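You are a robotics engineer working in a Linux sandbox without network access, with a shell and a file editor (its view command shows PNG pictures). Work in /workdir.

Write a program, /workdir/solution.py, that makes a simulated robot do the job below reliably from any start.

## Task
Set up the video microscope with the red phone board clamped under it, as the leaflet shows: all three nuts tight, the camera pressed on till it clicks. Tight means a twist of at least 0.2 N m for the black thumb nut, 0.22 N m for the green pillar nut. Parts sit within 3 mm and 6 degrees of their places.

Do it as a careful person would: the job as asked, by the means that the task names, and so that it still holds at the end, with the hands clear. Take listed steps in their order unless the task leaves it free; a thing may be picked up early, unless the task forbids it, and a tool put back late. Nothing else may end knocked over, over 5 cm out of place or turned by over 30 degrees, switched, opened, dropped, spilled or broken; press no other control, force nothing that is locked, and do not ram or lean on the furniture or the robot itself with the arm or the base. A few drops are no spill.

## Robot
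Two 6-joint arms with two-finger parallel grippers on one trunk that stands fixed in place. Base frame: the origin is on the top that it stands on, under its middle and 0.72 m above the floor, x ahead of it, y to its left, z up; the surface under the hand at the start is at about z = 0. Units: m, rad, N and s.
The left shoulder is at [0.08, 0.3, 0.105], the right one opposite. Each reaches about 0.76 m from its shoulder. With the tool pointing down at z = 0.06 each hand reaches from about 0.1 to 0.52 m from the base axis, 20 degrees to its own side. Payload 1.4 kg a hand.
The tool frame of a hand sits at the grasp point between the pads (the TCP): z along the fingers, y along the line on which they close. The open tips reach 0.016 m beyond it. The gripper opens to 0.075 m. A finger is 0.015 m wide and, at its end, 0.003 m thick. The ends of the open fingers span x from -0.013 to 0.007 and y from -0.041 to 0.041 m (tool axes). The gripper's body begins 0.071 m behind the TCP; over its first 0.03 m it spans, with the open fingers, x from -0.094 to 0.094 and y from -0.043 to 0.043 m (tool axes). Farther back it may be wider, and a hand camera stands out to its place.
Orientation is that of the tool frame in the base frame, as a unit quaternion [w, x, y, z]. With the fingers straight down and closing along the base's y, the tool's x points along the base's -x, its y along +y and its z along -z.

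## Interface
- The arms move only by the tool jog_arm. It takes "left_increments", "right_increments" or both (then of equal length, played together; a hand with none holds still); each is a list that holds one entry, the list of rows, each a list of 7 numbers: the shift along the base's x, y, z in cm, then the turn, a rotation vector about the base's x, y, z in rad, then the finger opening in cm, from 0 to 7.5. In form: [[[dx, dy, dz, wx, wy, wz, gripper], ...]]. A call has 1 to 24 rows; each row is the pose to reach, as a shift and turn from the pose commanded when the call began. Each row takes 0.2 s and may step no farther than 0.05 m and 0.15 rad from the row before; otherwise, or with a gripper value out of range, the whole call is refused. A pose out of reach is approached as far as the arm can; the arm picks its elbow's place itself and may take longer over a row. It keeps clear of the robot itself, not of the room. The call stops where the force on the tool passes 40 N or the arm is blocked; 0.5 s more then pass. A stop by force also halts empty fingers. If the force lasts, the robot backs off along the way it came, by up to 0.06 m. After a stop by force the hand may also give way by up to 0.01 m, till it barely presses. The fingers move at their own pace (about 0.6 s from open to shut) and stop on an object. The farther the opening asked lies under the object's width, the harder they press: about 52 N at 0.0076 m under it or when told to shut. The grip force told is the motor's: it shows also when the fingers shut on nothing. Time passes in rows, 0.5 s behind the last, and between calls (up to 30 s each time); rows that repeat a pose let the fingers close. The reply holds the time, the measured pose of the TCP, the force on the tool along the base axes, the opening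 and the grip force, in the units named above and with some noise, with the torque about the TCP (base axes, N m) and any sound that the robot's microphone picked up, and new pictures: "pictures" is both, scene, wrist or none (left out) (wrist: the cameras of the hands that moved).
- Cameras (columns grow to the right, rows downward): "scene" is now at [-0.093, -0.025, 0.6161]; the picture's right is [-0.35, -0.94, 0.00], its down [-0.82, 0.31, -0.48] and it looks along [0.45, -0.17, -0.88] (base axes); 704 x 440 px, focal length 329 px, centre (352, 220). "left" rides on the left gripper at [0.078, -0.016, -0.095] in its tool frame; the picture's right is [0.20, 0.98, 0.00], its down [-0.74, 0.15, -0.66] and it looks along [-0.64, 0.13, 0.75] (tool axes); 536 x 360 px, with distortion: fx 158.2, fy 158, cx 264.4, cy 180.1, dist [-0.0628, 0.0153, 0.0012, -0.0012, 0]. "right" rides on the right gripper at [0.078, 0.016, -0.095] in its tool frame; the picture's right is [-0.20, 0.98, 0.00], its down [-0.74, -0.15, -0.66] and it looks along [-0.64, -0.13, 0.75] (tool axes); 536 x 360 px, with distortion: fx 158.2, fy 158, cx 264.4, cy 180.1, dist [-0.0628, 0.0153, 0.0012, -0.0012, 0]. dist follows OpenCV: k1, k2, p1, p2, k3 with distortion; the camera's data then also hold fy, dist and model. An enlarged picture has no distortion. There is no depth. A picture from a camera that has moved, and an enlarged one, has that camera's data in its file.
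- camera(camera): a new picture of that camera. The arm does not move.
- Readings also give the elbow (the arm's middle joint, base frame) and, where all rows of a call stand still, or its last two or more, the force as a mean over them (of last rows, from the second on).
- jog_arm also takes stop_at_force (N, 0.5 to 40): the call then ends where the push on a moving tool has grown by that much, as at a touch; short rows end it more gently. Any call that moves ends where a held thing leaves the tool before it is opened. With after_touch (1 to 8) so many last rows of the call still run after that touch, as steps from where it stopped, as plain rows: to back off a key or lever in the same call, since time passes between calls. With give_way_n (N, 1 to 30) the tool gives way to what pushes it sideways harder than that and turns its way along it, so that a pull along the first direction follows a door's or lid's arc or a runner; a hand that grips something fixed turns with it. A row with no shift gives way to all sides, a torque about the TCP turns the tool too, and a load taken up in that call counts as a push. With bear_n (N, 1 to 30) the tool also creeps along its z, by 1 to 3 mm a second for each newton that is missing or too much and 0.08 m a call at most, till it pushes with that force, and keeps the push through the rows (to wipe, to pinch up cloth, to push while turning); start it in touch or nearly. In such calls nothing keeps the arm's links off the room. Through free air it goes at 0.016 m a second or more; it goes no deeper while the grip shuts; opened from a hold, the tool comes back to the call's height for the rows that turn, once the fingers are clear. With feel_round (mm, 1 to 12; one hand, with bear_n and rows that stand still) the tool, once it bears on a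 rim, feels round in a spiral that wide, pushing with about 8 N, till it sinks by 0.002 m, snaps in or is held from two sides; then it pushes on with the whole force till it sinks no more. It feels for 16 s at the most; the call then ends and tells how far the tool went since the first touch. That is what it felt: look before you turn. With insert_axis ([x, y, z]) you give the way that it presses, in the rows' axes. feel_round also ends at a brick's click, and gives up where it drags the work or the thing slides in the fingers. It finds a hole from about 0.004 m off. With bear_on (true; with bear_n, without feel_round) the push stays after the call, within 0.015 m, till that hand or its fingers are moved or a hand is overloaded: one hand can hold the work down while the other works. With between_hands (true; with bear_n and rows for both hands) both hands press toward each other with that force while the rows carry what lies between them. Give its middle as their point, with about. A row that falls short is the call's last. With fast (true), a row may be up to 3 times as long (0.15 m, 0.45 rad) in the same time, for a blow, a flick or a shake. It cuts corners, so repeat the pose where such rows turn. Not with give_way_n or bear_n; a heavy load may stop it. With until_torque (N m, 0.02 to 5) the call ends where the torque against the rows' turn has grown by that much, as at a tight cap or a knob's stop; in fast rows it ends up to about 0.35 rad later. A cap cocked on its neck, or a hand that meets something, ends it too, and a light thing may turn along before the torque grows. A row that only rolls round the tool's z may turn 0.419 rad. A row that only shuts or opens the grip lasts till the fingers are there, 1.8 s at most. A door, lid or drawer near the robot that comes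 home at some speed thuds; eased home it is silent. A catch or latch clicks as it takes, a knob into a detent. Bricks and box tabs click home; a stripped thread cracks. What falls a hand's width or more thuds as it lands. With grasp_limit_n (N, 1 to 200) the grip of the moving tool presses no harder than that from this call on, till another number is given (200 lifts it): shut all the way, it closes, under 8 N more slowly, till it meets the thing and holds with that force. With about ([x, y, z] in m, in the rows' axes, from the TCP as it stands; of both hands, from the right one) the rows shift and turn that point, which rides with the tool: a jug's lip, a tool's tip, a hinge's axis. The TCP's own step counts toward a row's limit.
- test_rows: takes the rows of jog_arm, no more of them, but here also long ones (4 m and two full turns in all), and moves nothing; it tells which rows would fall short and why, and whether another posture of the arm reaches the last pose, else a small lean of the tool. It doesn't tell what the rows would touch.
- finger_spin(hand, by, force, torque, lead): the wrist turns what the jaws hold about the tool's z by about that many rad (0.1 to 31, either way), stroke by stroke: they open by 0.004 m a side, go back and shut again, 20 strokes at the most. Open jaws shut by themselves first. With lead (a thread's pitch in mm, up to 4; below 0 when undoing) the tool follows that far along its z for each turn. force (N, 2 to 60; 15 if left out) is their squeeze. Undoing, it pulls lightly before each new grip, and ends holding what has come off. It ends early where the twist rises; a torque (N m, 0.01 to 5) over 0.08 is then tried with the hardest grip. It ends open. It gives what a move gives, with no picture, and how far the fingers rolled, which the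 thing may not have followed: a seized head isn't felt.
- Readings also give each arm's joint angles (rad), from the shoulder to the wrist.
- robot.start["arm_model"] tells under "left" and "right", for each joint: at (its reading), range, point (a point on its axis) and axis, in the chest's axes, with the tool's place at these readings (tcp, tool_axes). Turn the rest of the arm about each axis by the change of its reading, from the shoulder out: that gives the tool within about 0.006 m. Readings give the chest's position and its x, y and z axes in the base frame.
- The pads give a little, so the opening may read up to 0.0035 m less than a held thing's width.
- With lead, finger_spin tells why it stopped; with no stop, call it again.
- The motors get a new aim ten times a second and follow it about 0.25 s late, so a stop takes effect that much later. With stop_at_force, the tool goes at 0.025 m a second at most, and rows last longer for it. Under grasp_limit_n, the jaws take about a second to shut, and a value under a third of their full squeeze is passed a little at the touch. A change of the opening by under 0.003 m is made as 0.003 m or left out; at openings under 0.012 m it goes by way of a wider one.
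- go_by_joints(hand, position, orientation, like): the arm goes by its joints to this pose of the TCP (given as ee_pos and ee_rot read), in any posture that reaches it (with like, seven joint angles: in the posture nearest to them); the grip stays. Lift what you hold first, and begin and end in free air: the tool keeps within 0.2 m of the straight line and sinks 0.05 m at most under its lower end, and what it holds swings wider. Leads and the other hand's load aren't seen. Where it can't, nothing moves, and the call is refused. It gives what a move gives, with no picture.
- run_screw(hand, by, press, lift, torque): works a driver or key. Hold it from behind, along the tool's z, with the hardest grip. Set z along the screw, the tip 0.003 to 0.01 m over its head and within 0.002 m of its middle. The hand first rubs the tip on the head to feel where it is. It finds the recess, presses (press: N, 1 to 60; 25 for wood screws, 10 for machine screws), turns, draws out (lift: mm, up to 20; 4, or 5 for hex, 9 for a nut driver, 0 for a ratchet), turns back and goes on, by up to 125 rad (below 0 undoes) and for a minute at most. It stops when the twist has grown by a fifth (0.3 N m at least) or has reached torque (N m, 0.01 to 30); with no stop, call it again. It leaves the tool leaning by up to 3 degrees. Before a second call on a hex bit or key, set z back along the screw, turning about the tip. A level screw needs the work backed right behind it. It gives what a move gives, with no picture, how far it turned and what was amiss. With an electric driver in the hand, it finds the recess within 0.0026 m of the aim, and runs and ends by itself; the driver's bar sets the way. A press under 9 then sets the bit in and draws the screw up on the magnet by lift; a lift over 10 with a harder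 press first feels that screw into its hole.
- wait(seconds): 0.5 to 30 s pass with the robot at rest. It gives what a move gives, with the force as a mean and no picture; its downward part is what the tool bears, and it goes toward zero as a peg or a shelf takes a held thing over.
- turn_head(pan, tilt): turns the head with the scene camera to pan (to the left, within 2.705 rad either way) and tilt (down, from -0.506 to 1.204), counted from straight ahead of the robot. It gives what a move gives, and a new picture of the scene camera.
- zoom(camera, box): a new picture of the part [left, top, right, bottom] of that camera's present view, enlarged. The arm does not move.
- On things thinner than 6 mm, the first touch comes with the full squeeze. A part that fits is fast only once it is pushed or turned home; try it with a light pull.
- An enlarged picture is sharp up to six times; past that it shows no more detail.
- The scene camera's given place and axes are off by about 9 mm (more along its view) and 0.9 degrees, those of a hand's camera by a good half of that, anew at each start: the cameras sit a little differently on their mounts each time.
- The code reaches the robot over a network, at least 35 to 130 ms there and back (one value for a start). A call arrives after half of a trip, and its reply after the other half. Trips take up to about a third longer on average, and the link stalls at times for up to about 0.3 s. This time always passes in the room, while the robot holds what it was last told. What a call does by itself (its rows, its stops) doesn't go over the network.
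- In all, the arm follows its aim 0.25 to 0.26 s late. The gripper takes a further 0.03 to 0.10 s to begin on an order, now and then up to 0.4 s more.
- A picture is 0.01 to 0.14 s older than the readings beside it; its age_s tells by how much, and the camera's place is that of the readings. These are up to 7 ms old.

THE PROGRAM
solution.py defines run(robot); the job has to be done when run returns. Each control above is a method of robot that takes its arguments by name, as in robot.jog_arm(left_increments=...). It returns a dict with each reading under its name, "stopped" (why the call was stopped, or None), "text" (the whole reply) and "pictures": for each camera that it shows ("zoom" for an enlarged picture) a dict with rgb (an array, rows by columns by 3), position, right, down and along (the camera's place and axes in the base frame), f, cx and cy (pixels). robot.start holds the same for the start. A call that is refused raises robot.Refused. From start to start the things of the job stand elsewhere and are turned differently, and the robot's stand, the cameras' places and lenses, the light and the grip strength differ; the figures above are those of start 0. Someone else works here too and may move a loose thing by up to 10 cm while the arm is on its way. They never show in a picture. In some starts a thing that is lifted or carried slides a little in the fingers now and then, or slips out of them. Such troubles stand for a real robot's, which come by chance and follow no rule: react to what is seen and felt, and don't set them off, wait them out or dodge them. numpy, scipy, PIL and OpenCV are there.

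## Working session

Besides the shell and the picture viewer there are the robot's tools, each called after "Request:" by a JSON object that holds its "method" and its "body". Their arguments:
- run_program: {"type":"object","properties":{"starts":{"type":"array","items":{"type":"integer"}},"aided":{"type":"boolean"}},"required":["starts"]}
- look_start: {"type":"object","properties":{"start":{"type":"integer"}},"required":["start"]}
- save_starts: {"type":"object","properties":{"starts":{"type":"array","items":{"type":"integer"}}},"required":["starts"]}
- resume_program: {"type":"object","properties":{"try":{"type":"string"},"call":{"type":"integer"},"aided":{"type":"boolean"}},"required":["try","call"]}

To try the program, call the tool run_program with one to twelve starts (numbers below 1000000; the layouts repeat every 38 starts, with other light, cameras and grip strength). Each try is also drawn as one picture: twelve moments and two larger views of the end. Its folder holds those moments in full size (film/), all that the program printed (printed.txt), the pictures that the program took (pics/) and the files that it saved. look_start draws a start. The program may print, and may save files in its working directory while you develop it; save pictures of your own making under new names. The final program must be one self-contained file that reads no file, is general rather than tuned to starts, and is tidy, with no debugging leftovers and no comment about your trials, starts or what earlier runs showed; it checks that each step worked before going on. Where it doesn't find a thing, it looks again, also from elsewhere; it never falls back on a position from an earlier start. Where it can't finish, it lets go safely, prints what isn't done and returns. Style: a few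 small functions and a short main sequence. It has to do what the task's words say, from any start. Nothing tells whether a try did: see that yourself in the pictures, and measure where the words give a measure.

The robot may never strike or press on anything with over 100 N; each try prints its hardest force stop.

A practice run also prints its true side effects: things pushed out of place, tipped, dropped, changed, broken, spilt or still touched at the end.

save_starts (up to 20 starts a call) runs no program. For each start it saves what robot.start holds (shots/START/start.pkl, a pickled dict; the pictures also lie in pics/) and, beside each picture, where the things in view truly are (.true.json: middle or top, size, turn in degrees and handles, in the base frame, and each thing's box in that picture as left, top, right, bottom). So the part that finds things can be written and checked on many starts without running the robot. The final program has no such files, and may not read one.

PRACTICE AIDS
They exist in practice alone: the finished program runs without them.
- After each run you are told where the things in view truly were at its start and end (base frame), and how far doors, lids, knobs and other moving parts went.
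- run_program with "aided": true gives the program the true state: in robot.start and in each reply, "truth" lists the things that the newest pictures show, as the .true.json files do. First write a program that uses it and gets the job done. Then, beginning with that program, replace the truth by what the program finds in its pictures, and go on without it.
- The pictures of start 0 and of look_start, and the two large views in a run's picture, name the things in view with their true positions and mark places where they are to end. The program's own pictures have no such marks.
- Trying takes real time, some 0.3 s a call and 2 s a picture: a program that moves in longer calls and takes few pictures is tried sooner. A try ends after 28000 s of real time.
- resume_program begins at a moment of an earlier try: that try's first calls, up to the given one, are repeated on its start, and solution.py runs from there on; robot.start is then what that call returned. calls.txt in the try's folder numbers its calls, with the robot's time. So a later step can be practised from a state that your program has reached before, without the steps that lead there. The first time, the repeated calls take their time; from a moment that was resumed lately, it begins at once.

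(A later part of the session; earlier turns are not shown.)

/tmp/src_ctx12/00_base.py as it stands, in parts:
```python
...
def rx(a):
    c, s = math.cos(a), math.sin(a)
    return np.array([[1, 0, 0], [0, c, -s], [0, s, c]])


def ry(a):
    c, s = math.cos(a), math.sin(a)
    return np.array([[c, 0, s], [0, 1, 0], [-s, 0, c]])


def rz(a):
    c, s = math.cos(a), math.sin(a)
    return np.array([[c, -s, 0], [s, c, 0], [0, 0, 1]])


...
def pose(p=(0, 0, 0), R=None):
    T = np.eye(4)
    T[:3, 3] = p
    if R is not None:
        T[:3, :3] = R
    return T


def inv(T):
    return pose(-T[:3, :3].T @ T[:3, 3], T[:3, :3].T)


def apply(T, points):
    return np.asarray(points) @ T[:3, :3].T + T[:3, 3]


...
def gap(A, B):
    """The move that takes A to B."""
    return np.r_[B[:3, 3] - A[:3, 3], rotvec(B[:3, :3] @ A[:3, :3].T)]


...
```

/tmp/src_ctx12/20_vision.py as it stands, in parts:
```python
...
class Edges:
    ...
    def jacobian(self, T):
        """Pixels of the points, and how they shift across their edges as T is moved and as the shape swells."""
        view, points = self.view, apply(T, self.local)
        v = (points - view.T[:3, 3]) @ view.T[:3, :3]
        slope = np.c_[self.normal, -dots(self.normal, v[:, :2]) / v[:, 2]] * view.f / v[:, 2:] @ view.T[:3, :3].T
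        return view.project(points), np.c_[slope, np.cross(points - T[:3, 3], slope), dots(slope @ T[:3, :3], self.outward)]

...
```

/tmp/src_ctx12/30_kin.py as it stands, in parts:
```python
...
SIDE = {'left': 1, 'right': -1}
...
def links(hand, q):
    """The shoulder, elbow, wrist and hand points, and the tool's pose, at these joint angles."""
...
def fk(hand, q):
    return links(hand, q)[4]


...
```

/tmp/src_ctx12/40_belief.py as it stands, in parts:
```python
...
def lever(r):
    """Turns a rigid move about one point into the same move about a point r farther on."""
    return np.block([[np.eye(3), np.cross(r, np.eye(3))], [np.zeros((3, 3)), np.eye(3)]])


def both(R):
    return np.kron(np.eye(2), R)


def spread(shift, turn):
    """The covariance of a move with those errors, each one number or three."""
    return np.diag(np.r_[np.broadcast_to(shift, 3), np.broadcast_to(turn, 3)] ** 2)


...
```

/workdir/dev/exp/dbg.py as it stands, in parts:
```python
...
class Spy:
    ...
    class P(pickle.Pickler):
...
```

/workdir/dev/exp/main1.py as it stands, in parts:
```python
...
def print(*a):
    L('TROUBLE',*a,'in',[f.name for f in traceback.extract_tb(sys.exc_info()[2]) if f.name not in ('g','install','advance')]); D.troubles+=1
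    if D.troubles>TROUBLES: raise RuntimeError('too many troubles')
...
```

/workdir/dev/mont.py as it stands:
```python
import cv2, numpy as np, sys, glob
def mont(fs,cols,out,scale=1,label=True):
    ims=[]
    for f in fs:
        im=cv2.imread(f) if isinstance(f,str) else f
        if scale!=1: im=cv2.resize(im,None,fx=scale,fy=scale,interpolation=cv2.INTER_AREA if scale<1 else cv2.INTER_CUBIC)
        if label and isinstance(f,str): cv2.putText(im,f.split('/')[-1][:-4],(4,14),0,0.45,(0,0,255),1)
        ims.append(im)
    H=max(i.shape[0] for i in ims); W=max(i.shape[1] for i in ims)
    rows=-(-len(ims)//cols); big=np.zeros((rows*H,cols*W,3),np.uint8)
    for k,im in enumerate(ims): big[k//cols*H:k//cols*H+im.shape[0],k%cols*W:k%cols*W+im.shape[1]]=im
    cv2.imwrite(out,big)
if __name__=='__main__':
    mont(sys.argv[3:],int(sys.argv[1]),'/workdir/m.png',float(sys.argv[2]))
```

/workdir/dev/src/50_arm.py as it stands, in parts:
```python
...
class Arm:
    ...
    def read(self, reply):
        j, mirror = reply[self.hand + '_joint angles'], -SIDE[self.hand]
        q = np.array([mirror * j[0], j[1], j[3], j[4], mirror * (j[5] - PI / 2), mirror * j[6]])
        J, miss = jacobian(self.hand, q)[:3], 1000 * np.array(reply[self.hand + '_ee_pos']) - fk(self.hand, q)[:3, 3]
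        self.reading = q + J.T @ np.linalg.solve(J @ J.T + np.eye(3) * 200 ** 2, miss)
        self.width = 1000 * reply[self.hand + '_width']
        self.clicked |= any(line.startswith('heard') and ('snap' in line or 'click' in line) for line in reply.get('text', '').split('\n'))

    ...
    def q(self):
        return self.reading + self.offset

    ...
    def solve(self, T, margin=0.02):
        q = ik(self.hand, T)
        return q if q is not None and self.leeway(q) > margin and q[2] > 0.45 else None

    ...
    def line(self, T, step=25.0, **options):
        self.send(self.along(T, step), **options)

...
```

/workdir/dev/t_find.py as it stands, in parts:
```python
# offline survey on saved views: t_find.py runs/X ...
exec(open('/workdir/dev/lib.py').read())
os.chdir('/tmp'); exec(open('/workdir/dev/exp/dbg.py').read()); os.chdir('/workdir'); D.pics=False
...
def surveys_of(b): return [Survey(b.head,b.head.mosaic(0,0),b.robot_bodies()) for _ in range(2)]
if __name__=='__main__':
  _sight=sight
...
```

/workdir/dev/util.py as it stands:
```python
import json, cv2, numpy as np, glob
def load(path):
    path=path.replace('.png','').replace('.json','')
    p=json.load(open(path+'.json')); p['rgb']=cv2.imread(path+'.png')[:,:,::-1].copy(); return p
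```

```bash
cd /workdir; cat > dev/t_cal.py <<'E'
exec(open('/workdir/dev/lib.py').read())
def torques(hand,q):
    """gravity torque on each joint, N m, rough masses"""
    sh,el,wr,root,T=links(hand,q); R4=rz(q[0])@ry(q[1:4].sum()); J=jacobian(hand,q); ax=J[3:].T; pts=[sh,sh,el,wr,root,root]
    masses=[(1,1.47,(sh+el)/2),(2,0.98,(el+wr)/2+rz(q[0])@ry(q[1]+q[2])@[-35,0,0]),(3,0.47,root+R4@[-55,0,-15]),(4,0.4,root+T[:3,:3]@[0,0,0]),(5,0.55,apply(T,[-44,0,-105])),(5,0.06,apply(T,[78,-16*SIDE[hand],-95]))]
    return np.array([sum(ax[j]@np.cross((p-pts[j])/1000,[0,0,-9.81*m]) for k,m,p in masses if k>=j) for j in range(6)])
def rows(o):
    """residual move of the stand, its info, slopes for joints, camera, stand"""
    hand=o['hand']; q=o['q']+o['off0']; Tt=fk(hand,q); C=Tt@o['cam0']; T=C@inv(o['C'])@o['T']; A=both(C[:3,:3]@o['C'][:3,:3].T); info=A@o['info']@A.T
    sight=np.r_[T[:3,3]+[25,0,30]-C[:3,3],0,0,0]*0.002; cov=np.linalg.inv(info+1e-6*np.eye(6))+spread(0.3,0.002)+np.outer(sight,sight)
    r=gap(o['S'],T)
    Jq=-lever(T[:3,3]-Tt[:3,3])@jacobian(hand,q); Jc=-lever(T[:3,3]-C[:3,3])@both(Tt[:3,:3])
    return r,cov,Jq,Jc
def load(run,hand):
    O=[o for o in pickle.load(open(run+'/cal.pkl','rb')) if o['hand']==hand]
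    for o in O: o['off0']=O[-1]['off']; o['cam0']=O[-1]['cam']; o['S']=O[-1]['stand']; o['tau']=torques(hand,o['q']+o['off0'])
    return O
if __name__=='__main__':
  for run in sys.argv[1:]:
    for hand in SIDE:
        O=load(run,hand); print(run,hand,len(O),'const',(1000*O[0]['off0']).round())
        for o in O:
            r,cov,Jq,Jc=rows(o); P=np.eye(6)*0.03**2; K=P@Jq.T@np.linalg.inv(Jq@P@Jq.T+cov); o['d']=K@r; o['sd']=np.sqrt(np.diag(P-K@Jq@P))
        W,H=300,170; im=np.full((H*3,W*6,3),255,'u1')
        for j in range(6):
            for k,fx in enumerate((lambda o:o['tau'][j],lambda o:o['q'][j],lambda o:np.sign(o['way'][j])*abs(o['way'][j])**.5)):
                x=np.array([fx(o) for o in O]); lo,hi=min(x.min(),0)-1e-3,max(x.max(),0)+1e-3
                X=lambda v:int(j*W+10+(v-lo)/(hi-lo)*(W-20)); Y=lambda v:int(k*H+H/2-np.clip(v*2000,-H/2+3,H/2-3))
                cv2.line(im,(X(lo),Y(0)),(X(hi),Y(0)),(200,200,200)); cv2.line(im,(X(0),Y(-.02)),(X(0),Y(.02)),(200,200,200))
                cv2.putText(im,f"j{j+1} {['tau','q','way'][k]} {lo:.2f}..{hi:.2f} sd{1000*np.median([o['sd'][j] for o in O]):.0f}",(j*W+5,k*H+12),0,.4,(0,0,0))
                for o,v in zip(O,x): cv2.circle(im,(X(v),Y(o['d'][j])),2,(0,0,255) if o['shaken'] else (255,0,0),-1)
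        cv2.imwrite(f"/tmp/cal_{run.split('start')[-1]}{hand[0]}.png",im)
E
python3 dev/t_cal.py runs/046_start{11,1,19}; python3 -c "
import cv2,numpy as np
cv2.imwrite('m.png',np.vstack([cv2.imread(f'/tmp/cal_{n}.png') for n in ('11l','11r')]))"
```

```text
runs/046_start11 left 54 const [32.  5. 12. 55. 10. 30.]
runs/046_start11 right 54 const [-23.  28.  11.  58.  17. -72.]
runs/046_start1 left 54 const [16.  5.  1. 38.  3. 53.]
runs/046_start1 right 54 const [ 24.  -6.   2.   0.  19. -18.]
runs/046_start19 left 54 const [ 32.  -0.   6.  13.  72. -10.]
runs/046_start19 right 54 const [-21.   3.  12.  61.  25.  -7.]
```

View /workdir/m.png

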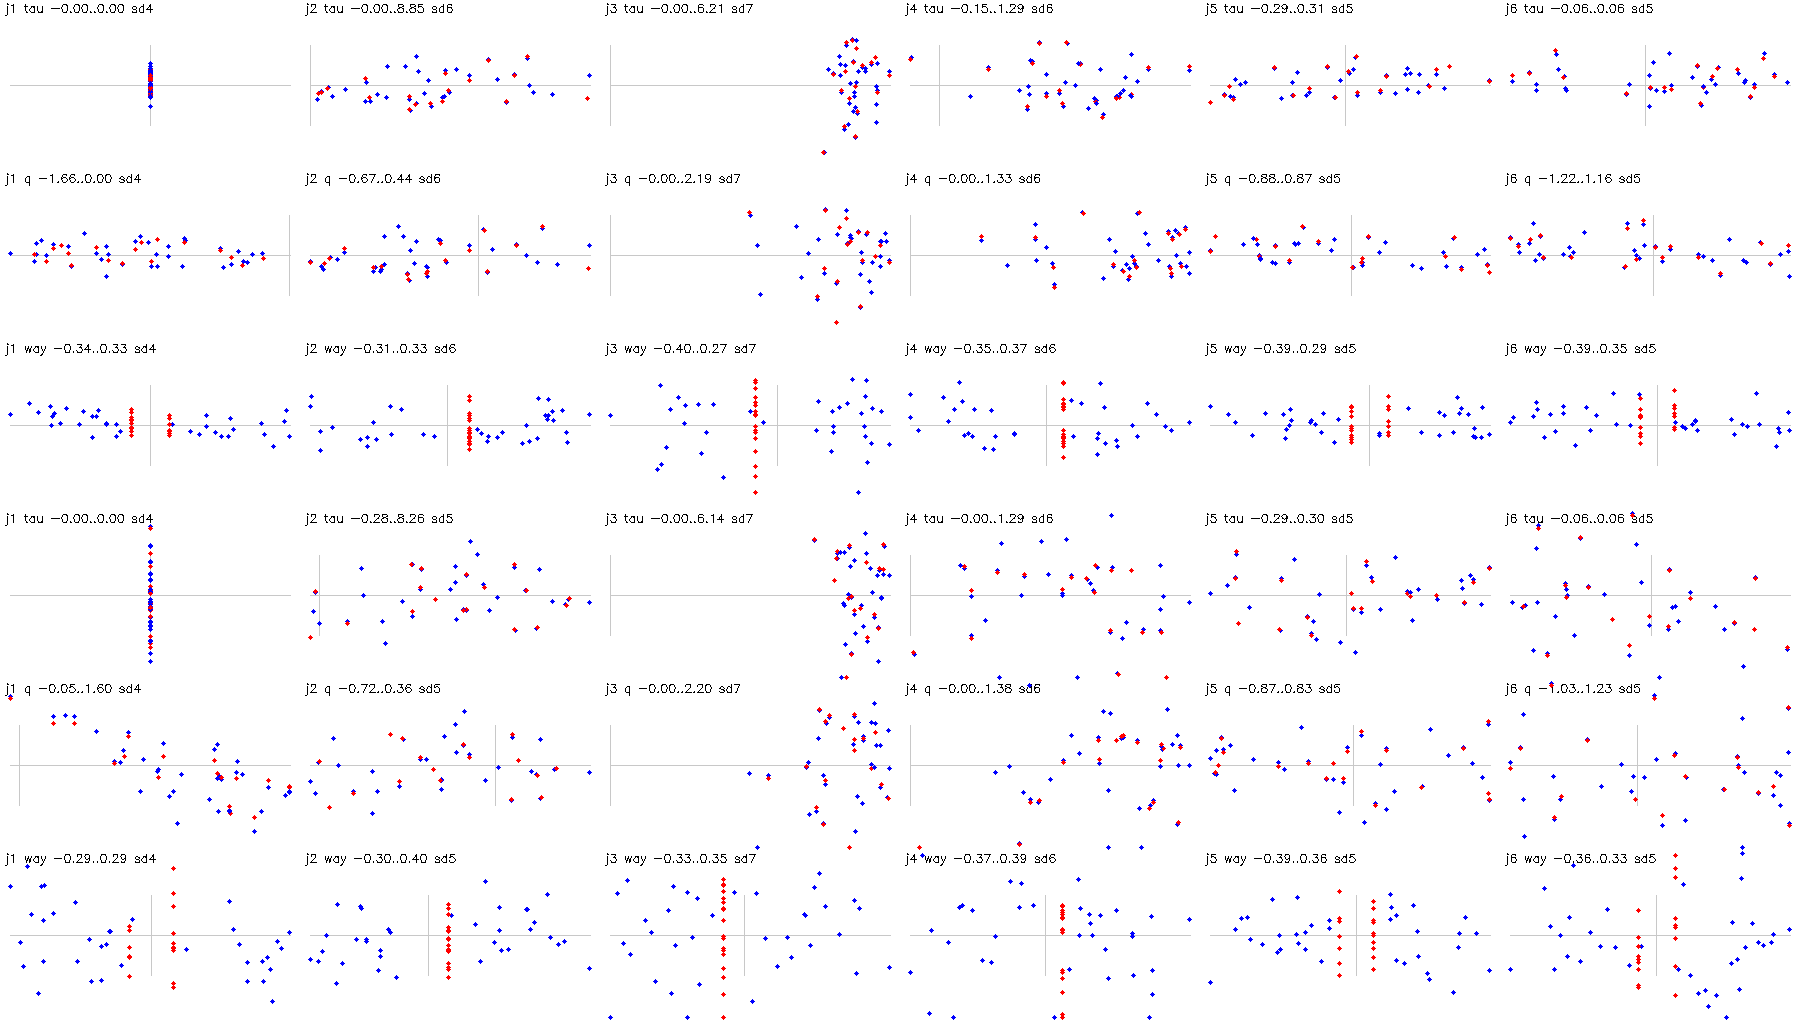

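```bash
cd /workdir; cat > dev/t_cal2.py <<'E'
__name__='x'; exec(open('/workdir/dev/t_cal.py').read())
def frames(hand,q):
    sh,el,wr,root,T=links(hand,q); R=rz(q[0]); R4=R@ry(q[1:4].sum())
    return [pose((60,300*SIDE[hand],60)),pose(sh,R),pose(el,R@ry(q[1])),pose(wr,R@ry(q[1]+q[2])),pose(root,R4),pose(root,R4@rx(q[4])),T]
def feats(o):
    r,cov,Jq,Jc=rows(o); q=o['q']+o['off0']; F={}; S=o['S']
    F['const']=(Jq,[.04]*6); F['cam']=(Jc,[3]*3+[.01]*3); F['stand']=(np.eye(6),[2,2,.3,.001,.001,.01])
    G=[-lever(S[:3,3]-f[:3,3])@both(f[:3,:3]) for f in frames(o['hand'],q)]
    F['basepos']=(G[0][:,:3],[4]*3); F['baserot']=(G[0][:,3:],[.02]*3)
    F['linkpos']=(np.hstack([g[:,:3] for g in G[1:6]]),[3]*15); F['linkrot']=(np.hstack([g[:,3:] for g in G[1:6]]),[.015]*15)
    F['scale']=(Jq*q,[.03]*6); F['ecc']=(np.hstack([Jq*np.sin(q),Jq*np.cos(q)]),[.02]*12); F['ecc2']=(np.hstack([Jq*np.sin(2*q),Jq*np.cos(2*q)]),[.01]*12)
    F['tau']=(Jq*o['tau'],[1e-4,.003,.003,.02,.03,.05]); F['sign']=(Jq*np.tanh(o['tau']/[1,.3,.3,.05,.03,.01]),[1e-4,.01,.01,.01,.01,.01])
    F['way']=(Jq*np.sign(o['way'])*(1-o['shaken']),[.006]*6)
    return r,cov+Jq@np.diag(NOISE**2)@Jq.T,F
NOISE=np.array([2,1,1,1.5,1.5,2])/1000
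def fit(data,groups,show=False):
    A=[];b=[]
    for r,cov,F in data:
        Wt=np.linalg.inv(np.linalg.cholesky(cov)); A.append(Wt@np.hstack([F[g][0]*F[g][1] for g in groups])); b.append(Wt@r)
    A=np.vstack(A); b=np.concatenate(b); H=A.T@A+np.eye(A.shape[1]); x=np.linalg.solve(H,A.T@b); res=b-A@x
    if show:
        k=0; sd=np.sqrt(np.diag(np.linalg.inv(H)))
        for g in groups:
            s=np.array(data[0][2][g][1]); n=len(s); u=np.where(s<0.2,1000,1)*s; print('     ',g,' '.join(f'{a:.1f}({c:.1f})' for a,c in zip(x[k:k+n]*u,sd[k:k+n]*u))); k+=n
    return (res@res)/len(res), res@res+x@x+np.linalg.slogdet(H)[1]
base=['const','cam','stand']; ALL=['basepos','baserot','linkpos','linkrot','scale','ecc','ecc2','tau','sign','way']
DATA={(run,hand):[feats(o) for o in load(run,hand)] for run in sys.argv[1:] for hand in SIDE}
if not os.environ.get('QUIET'):
  for key,data in DATA.items():
    gs=list(base); out=[f'{fit(data,gs)[0]:.1f}']
    for _ in range(5):
        g=min((g for g in ALL if g not in gs),key=lambda g:fit(data,gs+[g])[1]); gs.append(g); c,e=fit(data,gs); out.append(f'+{g} {c:.2f}/{e:.0f}')
    print(key,*out)
E
python3 dev/t_cal2.py runs/046_start{11,1,19}
```

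```text
('runs/046_start11', 'left') 1.0 +baserot 0.81/384 +tau 0.61/335 +basepos 0.58/325 +sign 0.56/332 +linkpos 0.52/347
('runs/046_start11', 'right') 1.3 +baserot 0.80/439 +basepos 0.65/341 +tau 0.52/320 +way 0.44/327 +sign 0.43/338
('runs/046_start1', 'left') 0.6 +baserot 0.45/247 +tau 0.34/232 +way 0.20/219 +basepos 0.20/223 +sign 0.19/230
('runs/046_start1', 'right') 0.7 +tau 0.52/303 +baserot 0.46/279 +basepos 0.44/278 +sign 0.42/289 +way 0.37/302
('runs/046_start19', 'left') 0.7 +baserot 0.61/313 +tau 0.39/258 +basepos 0.39/262 +sign 0.36/269 +way 0.31/285
('runs/046_start19', 'right') 0.8 +baserot 0.55/303 +tau 0.36/257 +basepos 0.32/239 +sign 0.32/248 +way 0.25/258
```

```bash
cd /workdir && wc -l dev/src/* && ls runs | tail -20
```

```text
   107 dev/src/00_base.py
   128 dev/src/10_solid.py
   116 dev/src/15_models.py
   172 dev/src/20_vision.py
   139 dev/src/25_search.py
    49 dev/src/30_kin.py
    87 dev/src/40_belief.py
   273 dev/src/50_arm.py
   265 dev/src/60_bench.py
   347 dev/src/70_plan.py
   186 dev/src/80_survey.py
   364 dev/src/85_skills.py
   116 dev/src/90_main.py
  2349 total
042_start5
042_start8
043_start1
043_start11
043_start14
043_start16
043_start5
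043_start8
044_start0
045_start1
045_start11
045_start13
045_start14
045_start17
045_start18
045_start19
045_start5
046_start1
046_start11
046_start19
```

```bash
cd /workdir && cat dev/src/00* dev/src/30* dev/src/40*
```

```text
"""Sets up the video microscope as its leaflet shows.

Every part has a small solid model. Its place is found by fitting that model's edges to enlarged pictures, both
where it lies and in the fingers, and it is then steered onto its seat relative to the stand seen in the same view.
Lengths are in mm, angles in rad; poses are 4 x 4 matrices in the base frame.
"""
import math
from contextlib import contextmanager, suppress
from dataclasses import dataclass, replace
from functools import lru_cache
from itertools import islice, product

import cv2
import numpy as np
from scipy import ndimage
from scipy.sparse.csgraph import dijkstra
from scipy.spatial.distance import cdist
from scipy.spatial.transform import Rotation

PI = math.pi
UP = np.array([0.0, 0.0, 1.0])


class Trouble(Exception):
    """A step did not work out."""


class Hopeless(Exception):
    """The job cannot go on."""


# ---------------------------------------------------------------- poses

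def rx(a):
    c, s = math.cos(a), math.sin(a)
    return np.array([[1, 0, 0], [0, c, -s], [0, s, c]])


def ry(a):
    c, s = math.cos(a), math.sin(a)
    return np.array([[c, 0, s], [0, 1, 0], [-s, 0, c]])


def rz(a):
    c, s = math.cos(a), math.sin(a)
    return np.array([[c, -s, 0], [s, c, 0], [0, 0, 1]])


def rot(vector):
    return cv2.Rodrigues(np.array(vector, float))[0]


def rotvec(R):
    return Rotation.from_matrix(R).as_rotvec()


def pose(p=(0, 0, 0), R=None):
    T = np.eye(4)
    T[:3, 3] = p
    if R is not None:
        T[:3, :3] = R
    return T


def inv(T):
    return pose(-T[:3, :3].T @ T[:3, 3], T[:3, :3].T)


def apply(T, points):
    return np.asarray(points) @ T[:3, :3].T + T[:3, 3]


def moved(T, d):
    """T shifted by d[:3] and turned about its own origin by d[3:], both in the axes that T is given in."""
    return pose(T[:3, 3] + d[:3], rot(d[3:]) @ T[:3, :3])


def gap(A, B):
    """The move that takes A to B."""
    return np.r_[B[:3, 3] - A[:3, 3], rotvec(B[:3, :3] @ A[:3, :3].T)]


def lifted(T, height):
    return pose(T[:3, 3] + UP * height, T[:3, :3])


def yaw_of(T):
    return math.atan2(T[1, 0] - T[0, 1], T[0, 0] + T[1, 1])


def levelled(T, like):
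    """The pose like, shifted and turned on the level to where T is."""
    return pose((*T[:2, 3], like[2, 3]), rz(yaw_of(T @ inv(like))) @ like[:3, :3])


def norm(v):
    return float(np.linalg.norm(v))


def unit(v):
    return v / np.maximum(np.linalg.norm(v, axis=-1, keepdims=True), 1e-9)


def dots(a, b):
    return np.einsum('...i,...i->...', a, b)


# ---------------------------------------------------------------- kinematics

SIDE = {'left': 1, 'right': -1}
UPPER_ARM, FOREARM, FOREARM_BEND, WRIST, HAND = 264.0, 252.2, 0.2405, 74.0, np.array([44.0, 0.0, 166.3])
Q_LOW = np.array([-2.58, -1.535, 0.035, -1.535, -1.535, -2.059])
Q_HIGH = np.array([2.58, 2.059, 3.054, 1.535, 1.535, 2.059])


def links(hand, q):
    """The shoulder, elbow, wrist and hand points, and the tool's pose, at these joint angles."""
    R = rz(q[0])
    shoulder = np.array([60, 300 * SIDE[hand], 105]) + 20 * R[:, 0]
    elbow = shoulder + UPPER_ARM * (R @ ry(q[1])[:, 2])
    wrist = elbow + FOREARM * (R @ ry(q[1] + q[2] - FOREARM_BEND)[:, 2])
    R = R @ ry(q[1] + q[2] + q[3])
    root = wrist + WRIST * R[:, 2]
    R = R @ rx(q[4]) @ rz(q[5])
    return shoulder, elbow, wrist, root, pose(root + R @ HAND, R)


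def fk(hand, q):
    return links(hand, q)[4]


def ik(hand, T):
    """Joint angles for that tool pose (limits are not checked), or None out of reach."""
    w = T[:3, 3] - T[:3, :3] @ HAND - (60, 300 * SIDE[hand], 105)
    turn = math.atan2(w[1], w[0])
    M = rz(-turn) @ T[:3, :3]
    pitch = math.atan2(M[0, 2], M[2, 2]) % (2 * PI)
    out, up = math.hypot(w[0], w[1]) - 20 - WRIST * math.sin(pitch), w[2] - WRIST * math.cos(pitch)
    c = (out * out + up * up - UPPER_ARM ** 2 - FOREARM ** 2) / (2 * UPPER_ARM * FOREARM)
    if abs(c) > 1:
        return None
    bend = math.acos(c)
    lean = math.atan2(out, up) - math.atan2(FOREARM * math.sin(bend), UPPER_ARM + FOREARM * c)
    bend += FOREARM_BEND
    return np.array([turn, lean, bend, pitch - lean - bend, -math.asin(np.clip(M[1, 2], -1, 1)), math.atan2(M[1, 0], M[1, 1])])


def jacobian(hand, q):
    """The tool's move (shift, turn) for each joint's turn."""
    shoulder, elbow, wrist, root, T = links(hand, q)
    R = rz(q[0])
    axes = np.array([UP, R[:, 1], R[:, 1], R[:, 1], R @ ry(q[1] + q[2] + q[3])[:, 0], T[:3, 2]])
    points = np.array([shoulder - 20 * R[:, 0], shoulder, elbow, wrist, root, root])
    return np.c_[np.cross(axes, T[:3, 3] - points), axes].T


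# ---------------------------------------------------------------- what is known, and how well

def lever(r):
    """Turns a rigid move about one point into the same move about a point r farther on."""
    return np.block([[np.eye(3), np.cross(r, np.eye(3))], [np.zeros((3, 3)), np.eye(3)]])


def both(R):
    return np.kron(np.eye(2), R)


def spread(shift, turn):
    """The covariance of a move with those errors, each one number or three."""
    return np.diag(np.r_[np.broadcast_to(shift, 3), np.broadcast_to(turn, 3)] ** 2)


class Belief:
    """A Kalman filter over the errors of the joint readings, of the cameras' mounts and of all things' poses."""
    SIZE = 6 * 32

    def __init__(self):
        self.P, self.owners, self.used = np.zeros((self.SIZE, self.SIZE)), [], 0

    def claim(self, owner, cov):
        slot = slice(self.used, self.used + len(cov))
        self.P[slot, slot], self.used = cov, slot.stop
        self.owners.append(owner)
        return slot

    def observe(self, H, info, pull):
        """Takes in a measurement of H x, given as its information and that times its deviation."""
        gain = self.P @ H.T @ np.linalg.inv(np.eye(len(H)) + info @ H @ self.P @ H.T)
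        change = gain @ pull
        self.P = self.P - gain @ info @ H @ self.P
        self.P = (self.P + self.P.T) / 2
        for owner in self.owners:
            owner.nudge(change[owner.slot])

    def fade(self, slot, kept, cov):
        """Keeps only that share of what is known in the slot, and adds new doubt."""
        self.P[slot] *= np.reshape(kept, (-1, 1))
        self.P[:, slot] *= kept
        self.P[slot, slot] += cov


class Frame:
    """An uncertain pose that rides on a parent frame (None: the base)."""

    def __init__(self, belief, parent, local, cov):
        self.belief, self.parent, self.local, self.slot = belief, parent, local, belief.claim(self, cov)

    @property
    def T(self):
        return self.local if self.parent is None else self.parent.T @ self.local

    def nudge(self, change):
        self.local = moved(self.local, change)

    def slope(self, other=None):
        """How its pose moves with each of the filter's unknowns, in the base frame or as seen from another."""
        H = np.zeros((6, Belief.SIZE))
        H[:, self.slot] = np.eye(6) if self.parent is None else both(self.parent.T[:3, :3])
        for frame, sign in ((self.parent, 1), (other, -1)):
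            if frame is not None:
                H += sign * lever(self.T[:3, 3] - frame.T[:3, 3]) @ frame.slope()
        return H

    def doubt(self, other=None):
        H = self.slope(other)
        return H @ self.belief.P @ H.T

    def loosen(self, cov):
        self.belief.fade(self.slot, 1.0, cov)

    def put(self, parent, T, cov):
        """Forgets where it was."""
        self.parent, self.local = parent, T if parent is None else inv(parent.T) @ T
        self.belief.fade(self.slot, 0.0, cov)

    def attach(self, parent):
        """From now on it rides on that frame."""
        back, A = np.eye(4) if parent is None else inv(parent.T), np.eye(Belief.SIZE)
        A[self.slot] = both(back[:3, :3]) @ self.slope(parent)
        self.belief.P = A @ self.belief.P @ A.T
        self.parent, self.local = parent, back @ self.T
```

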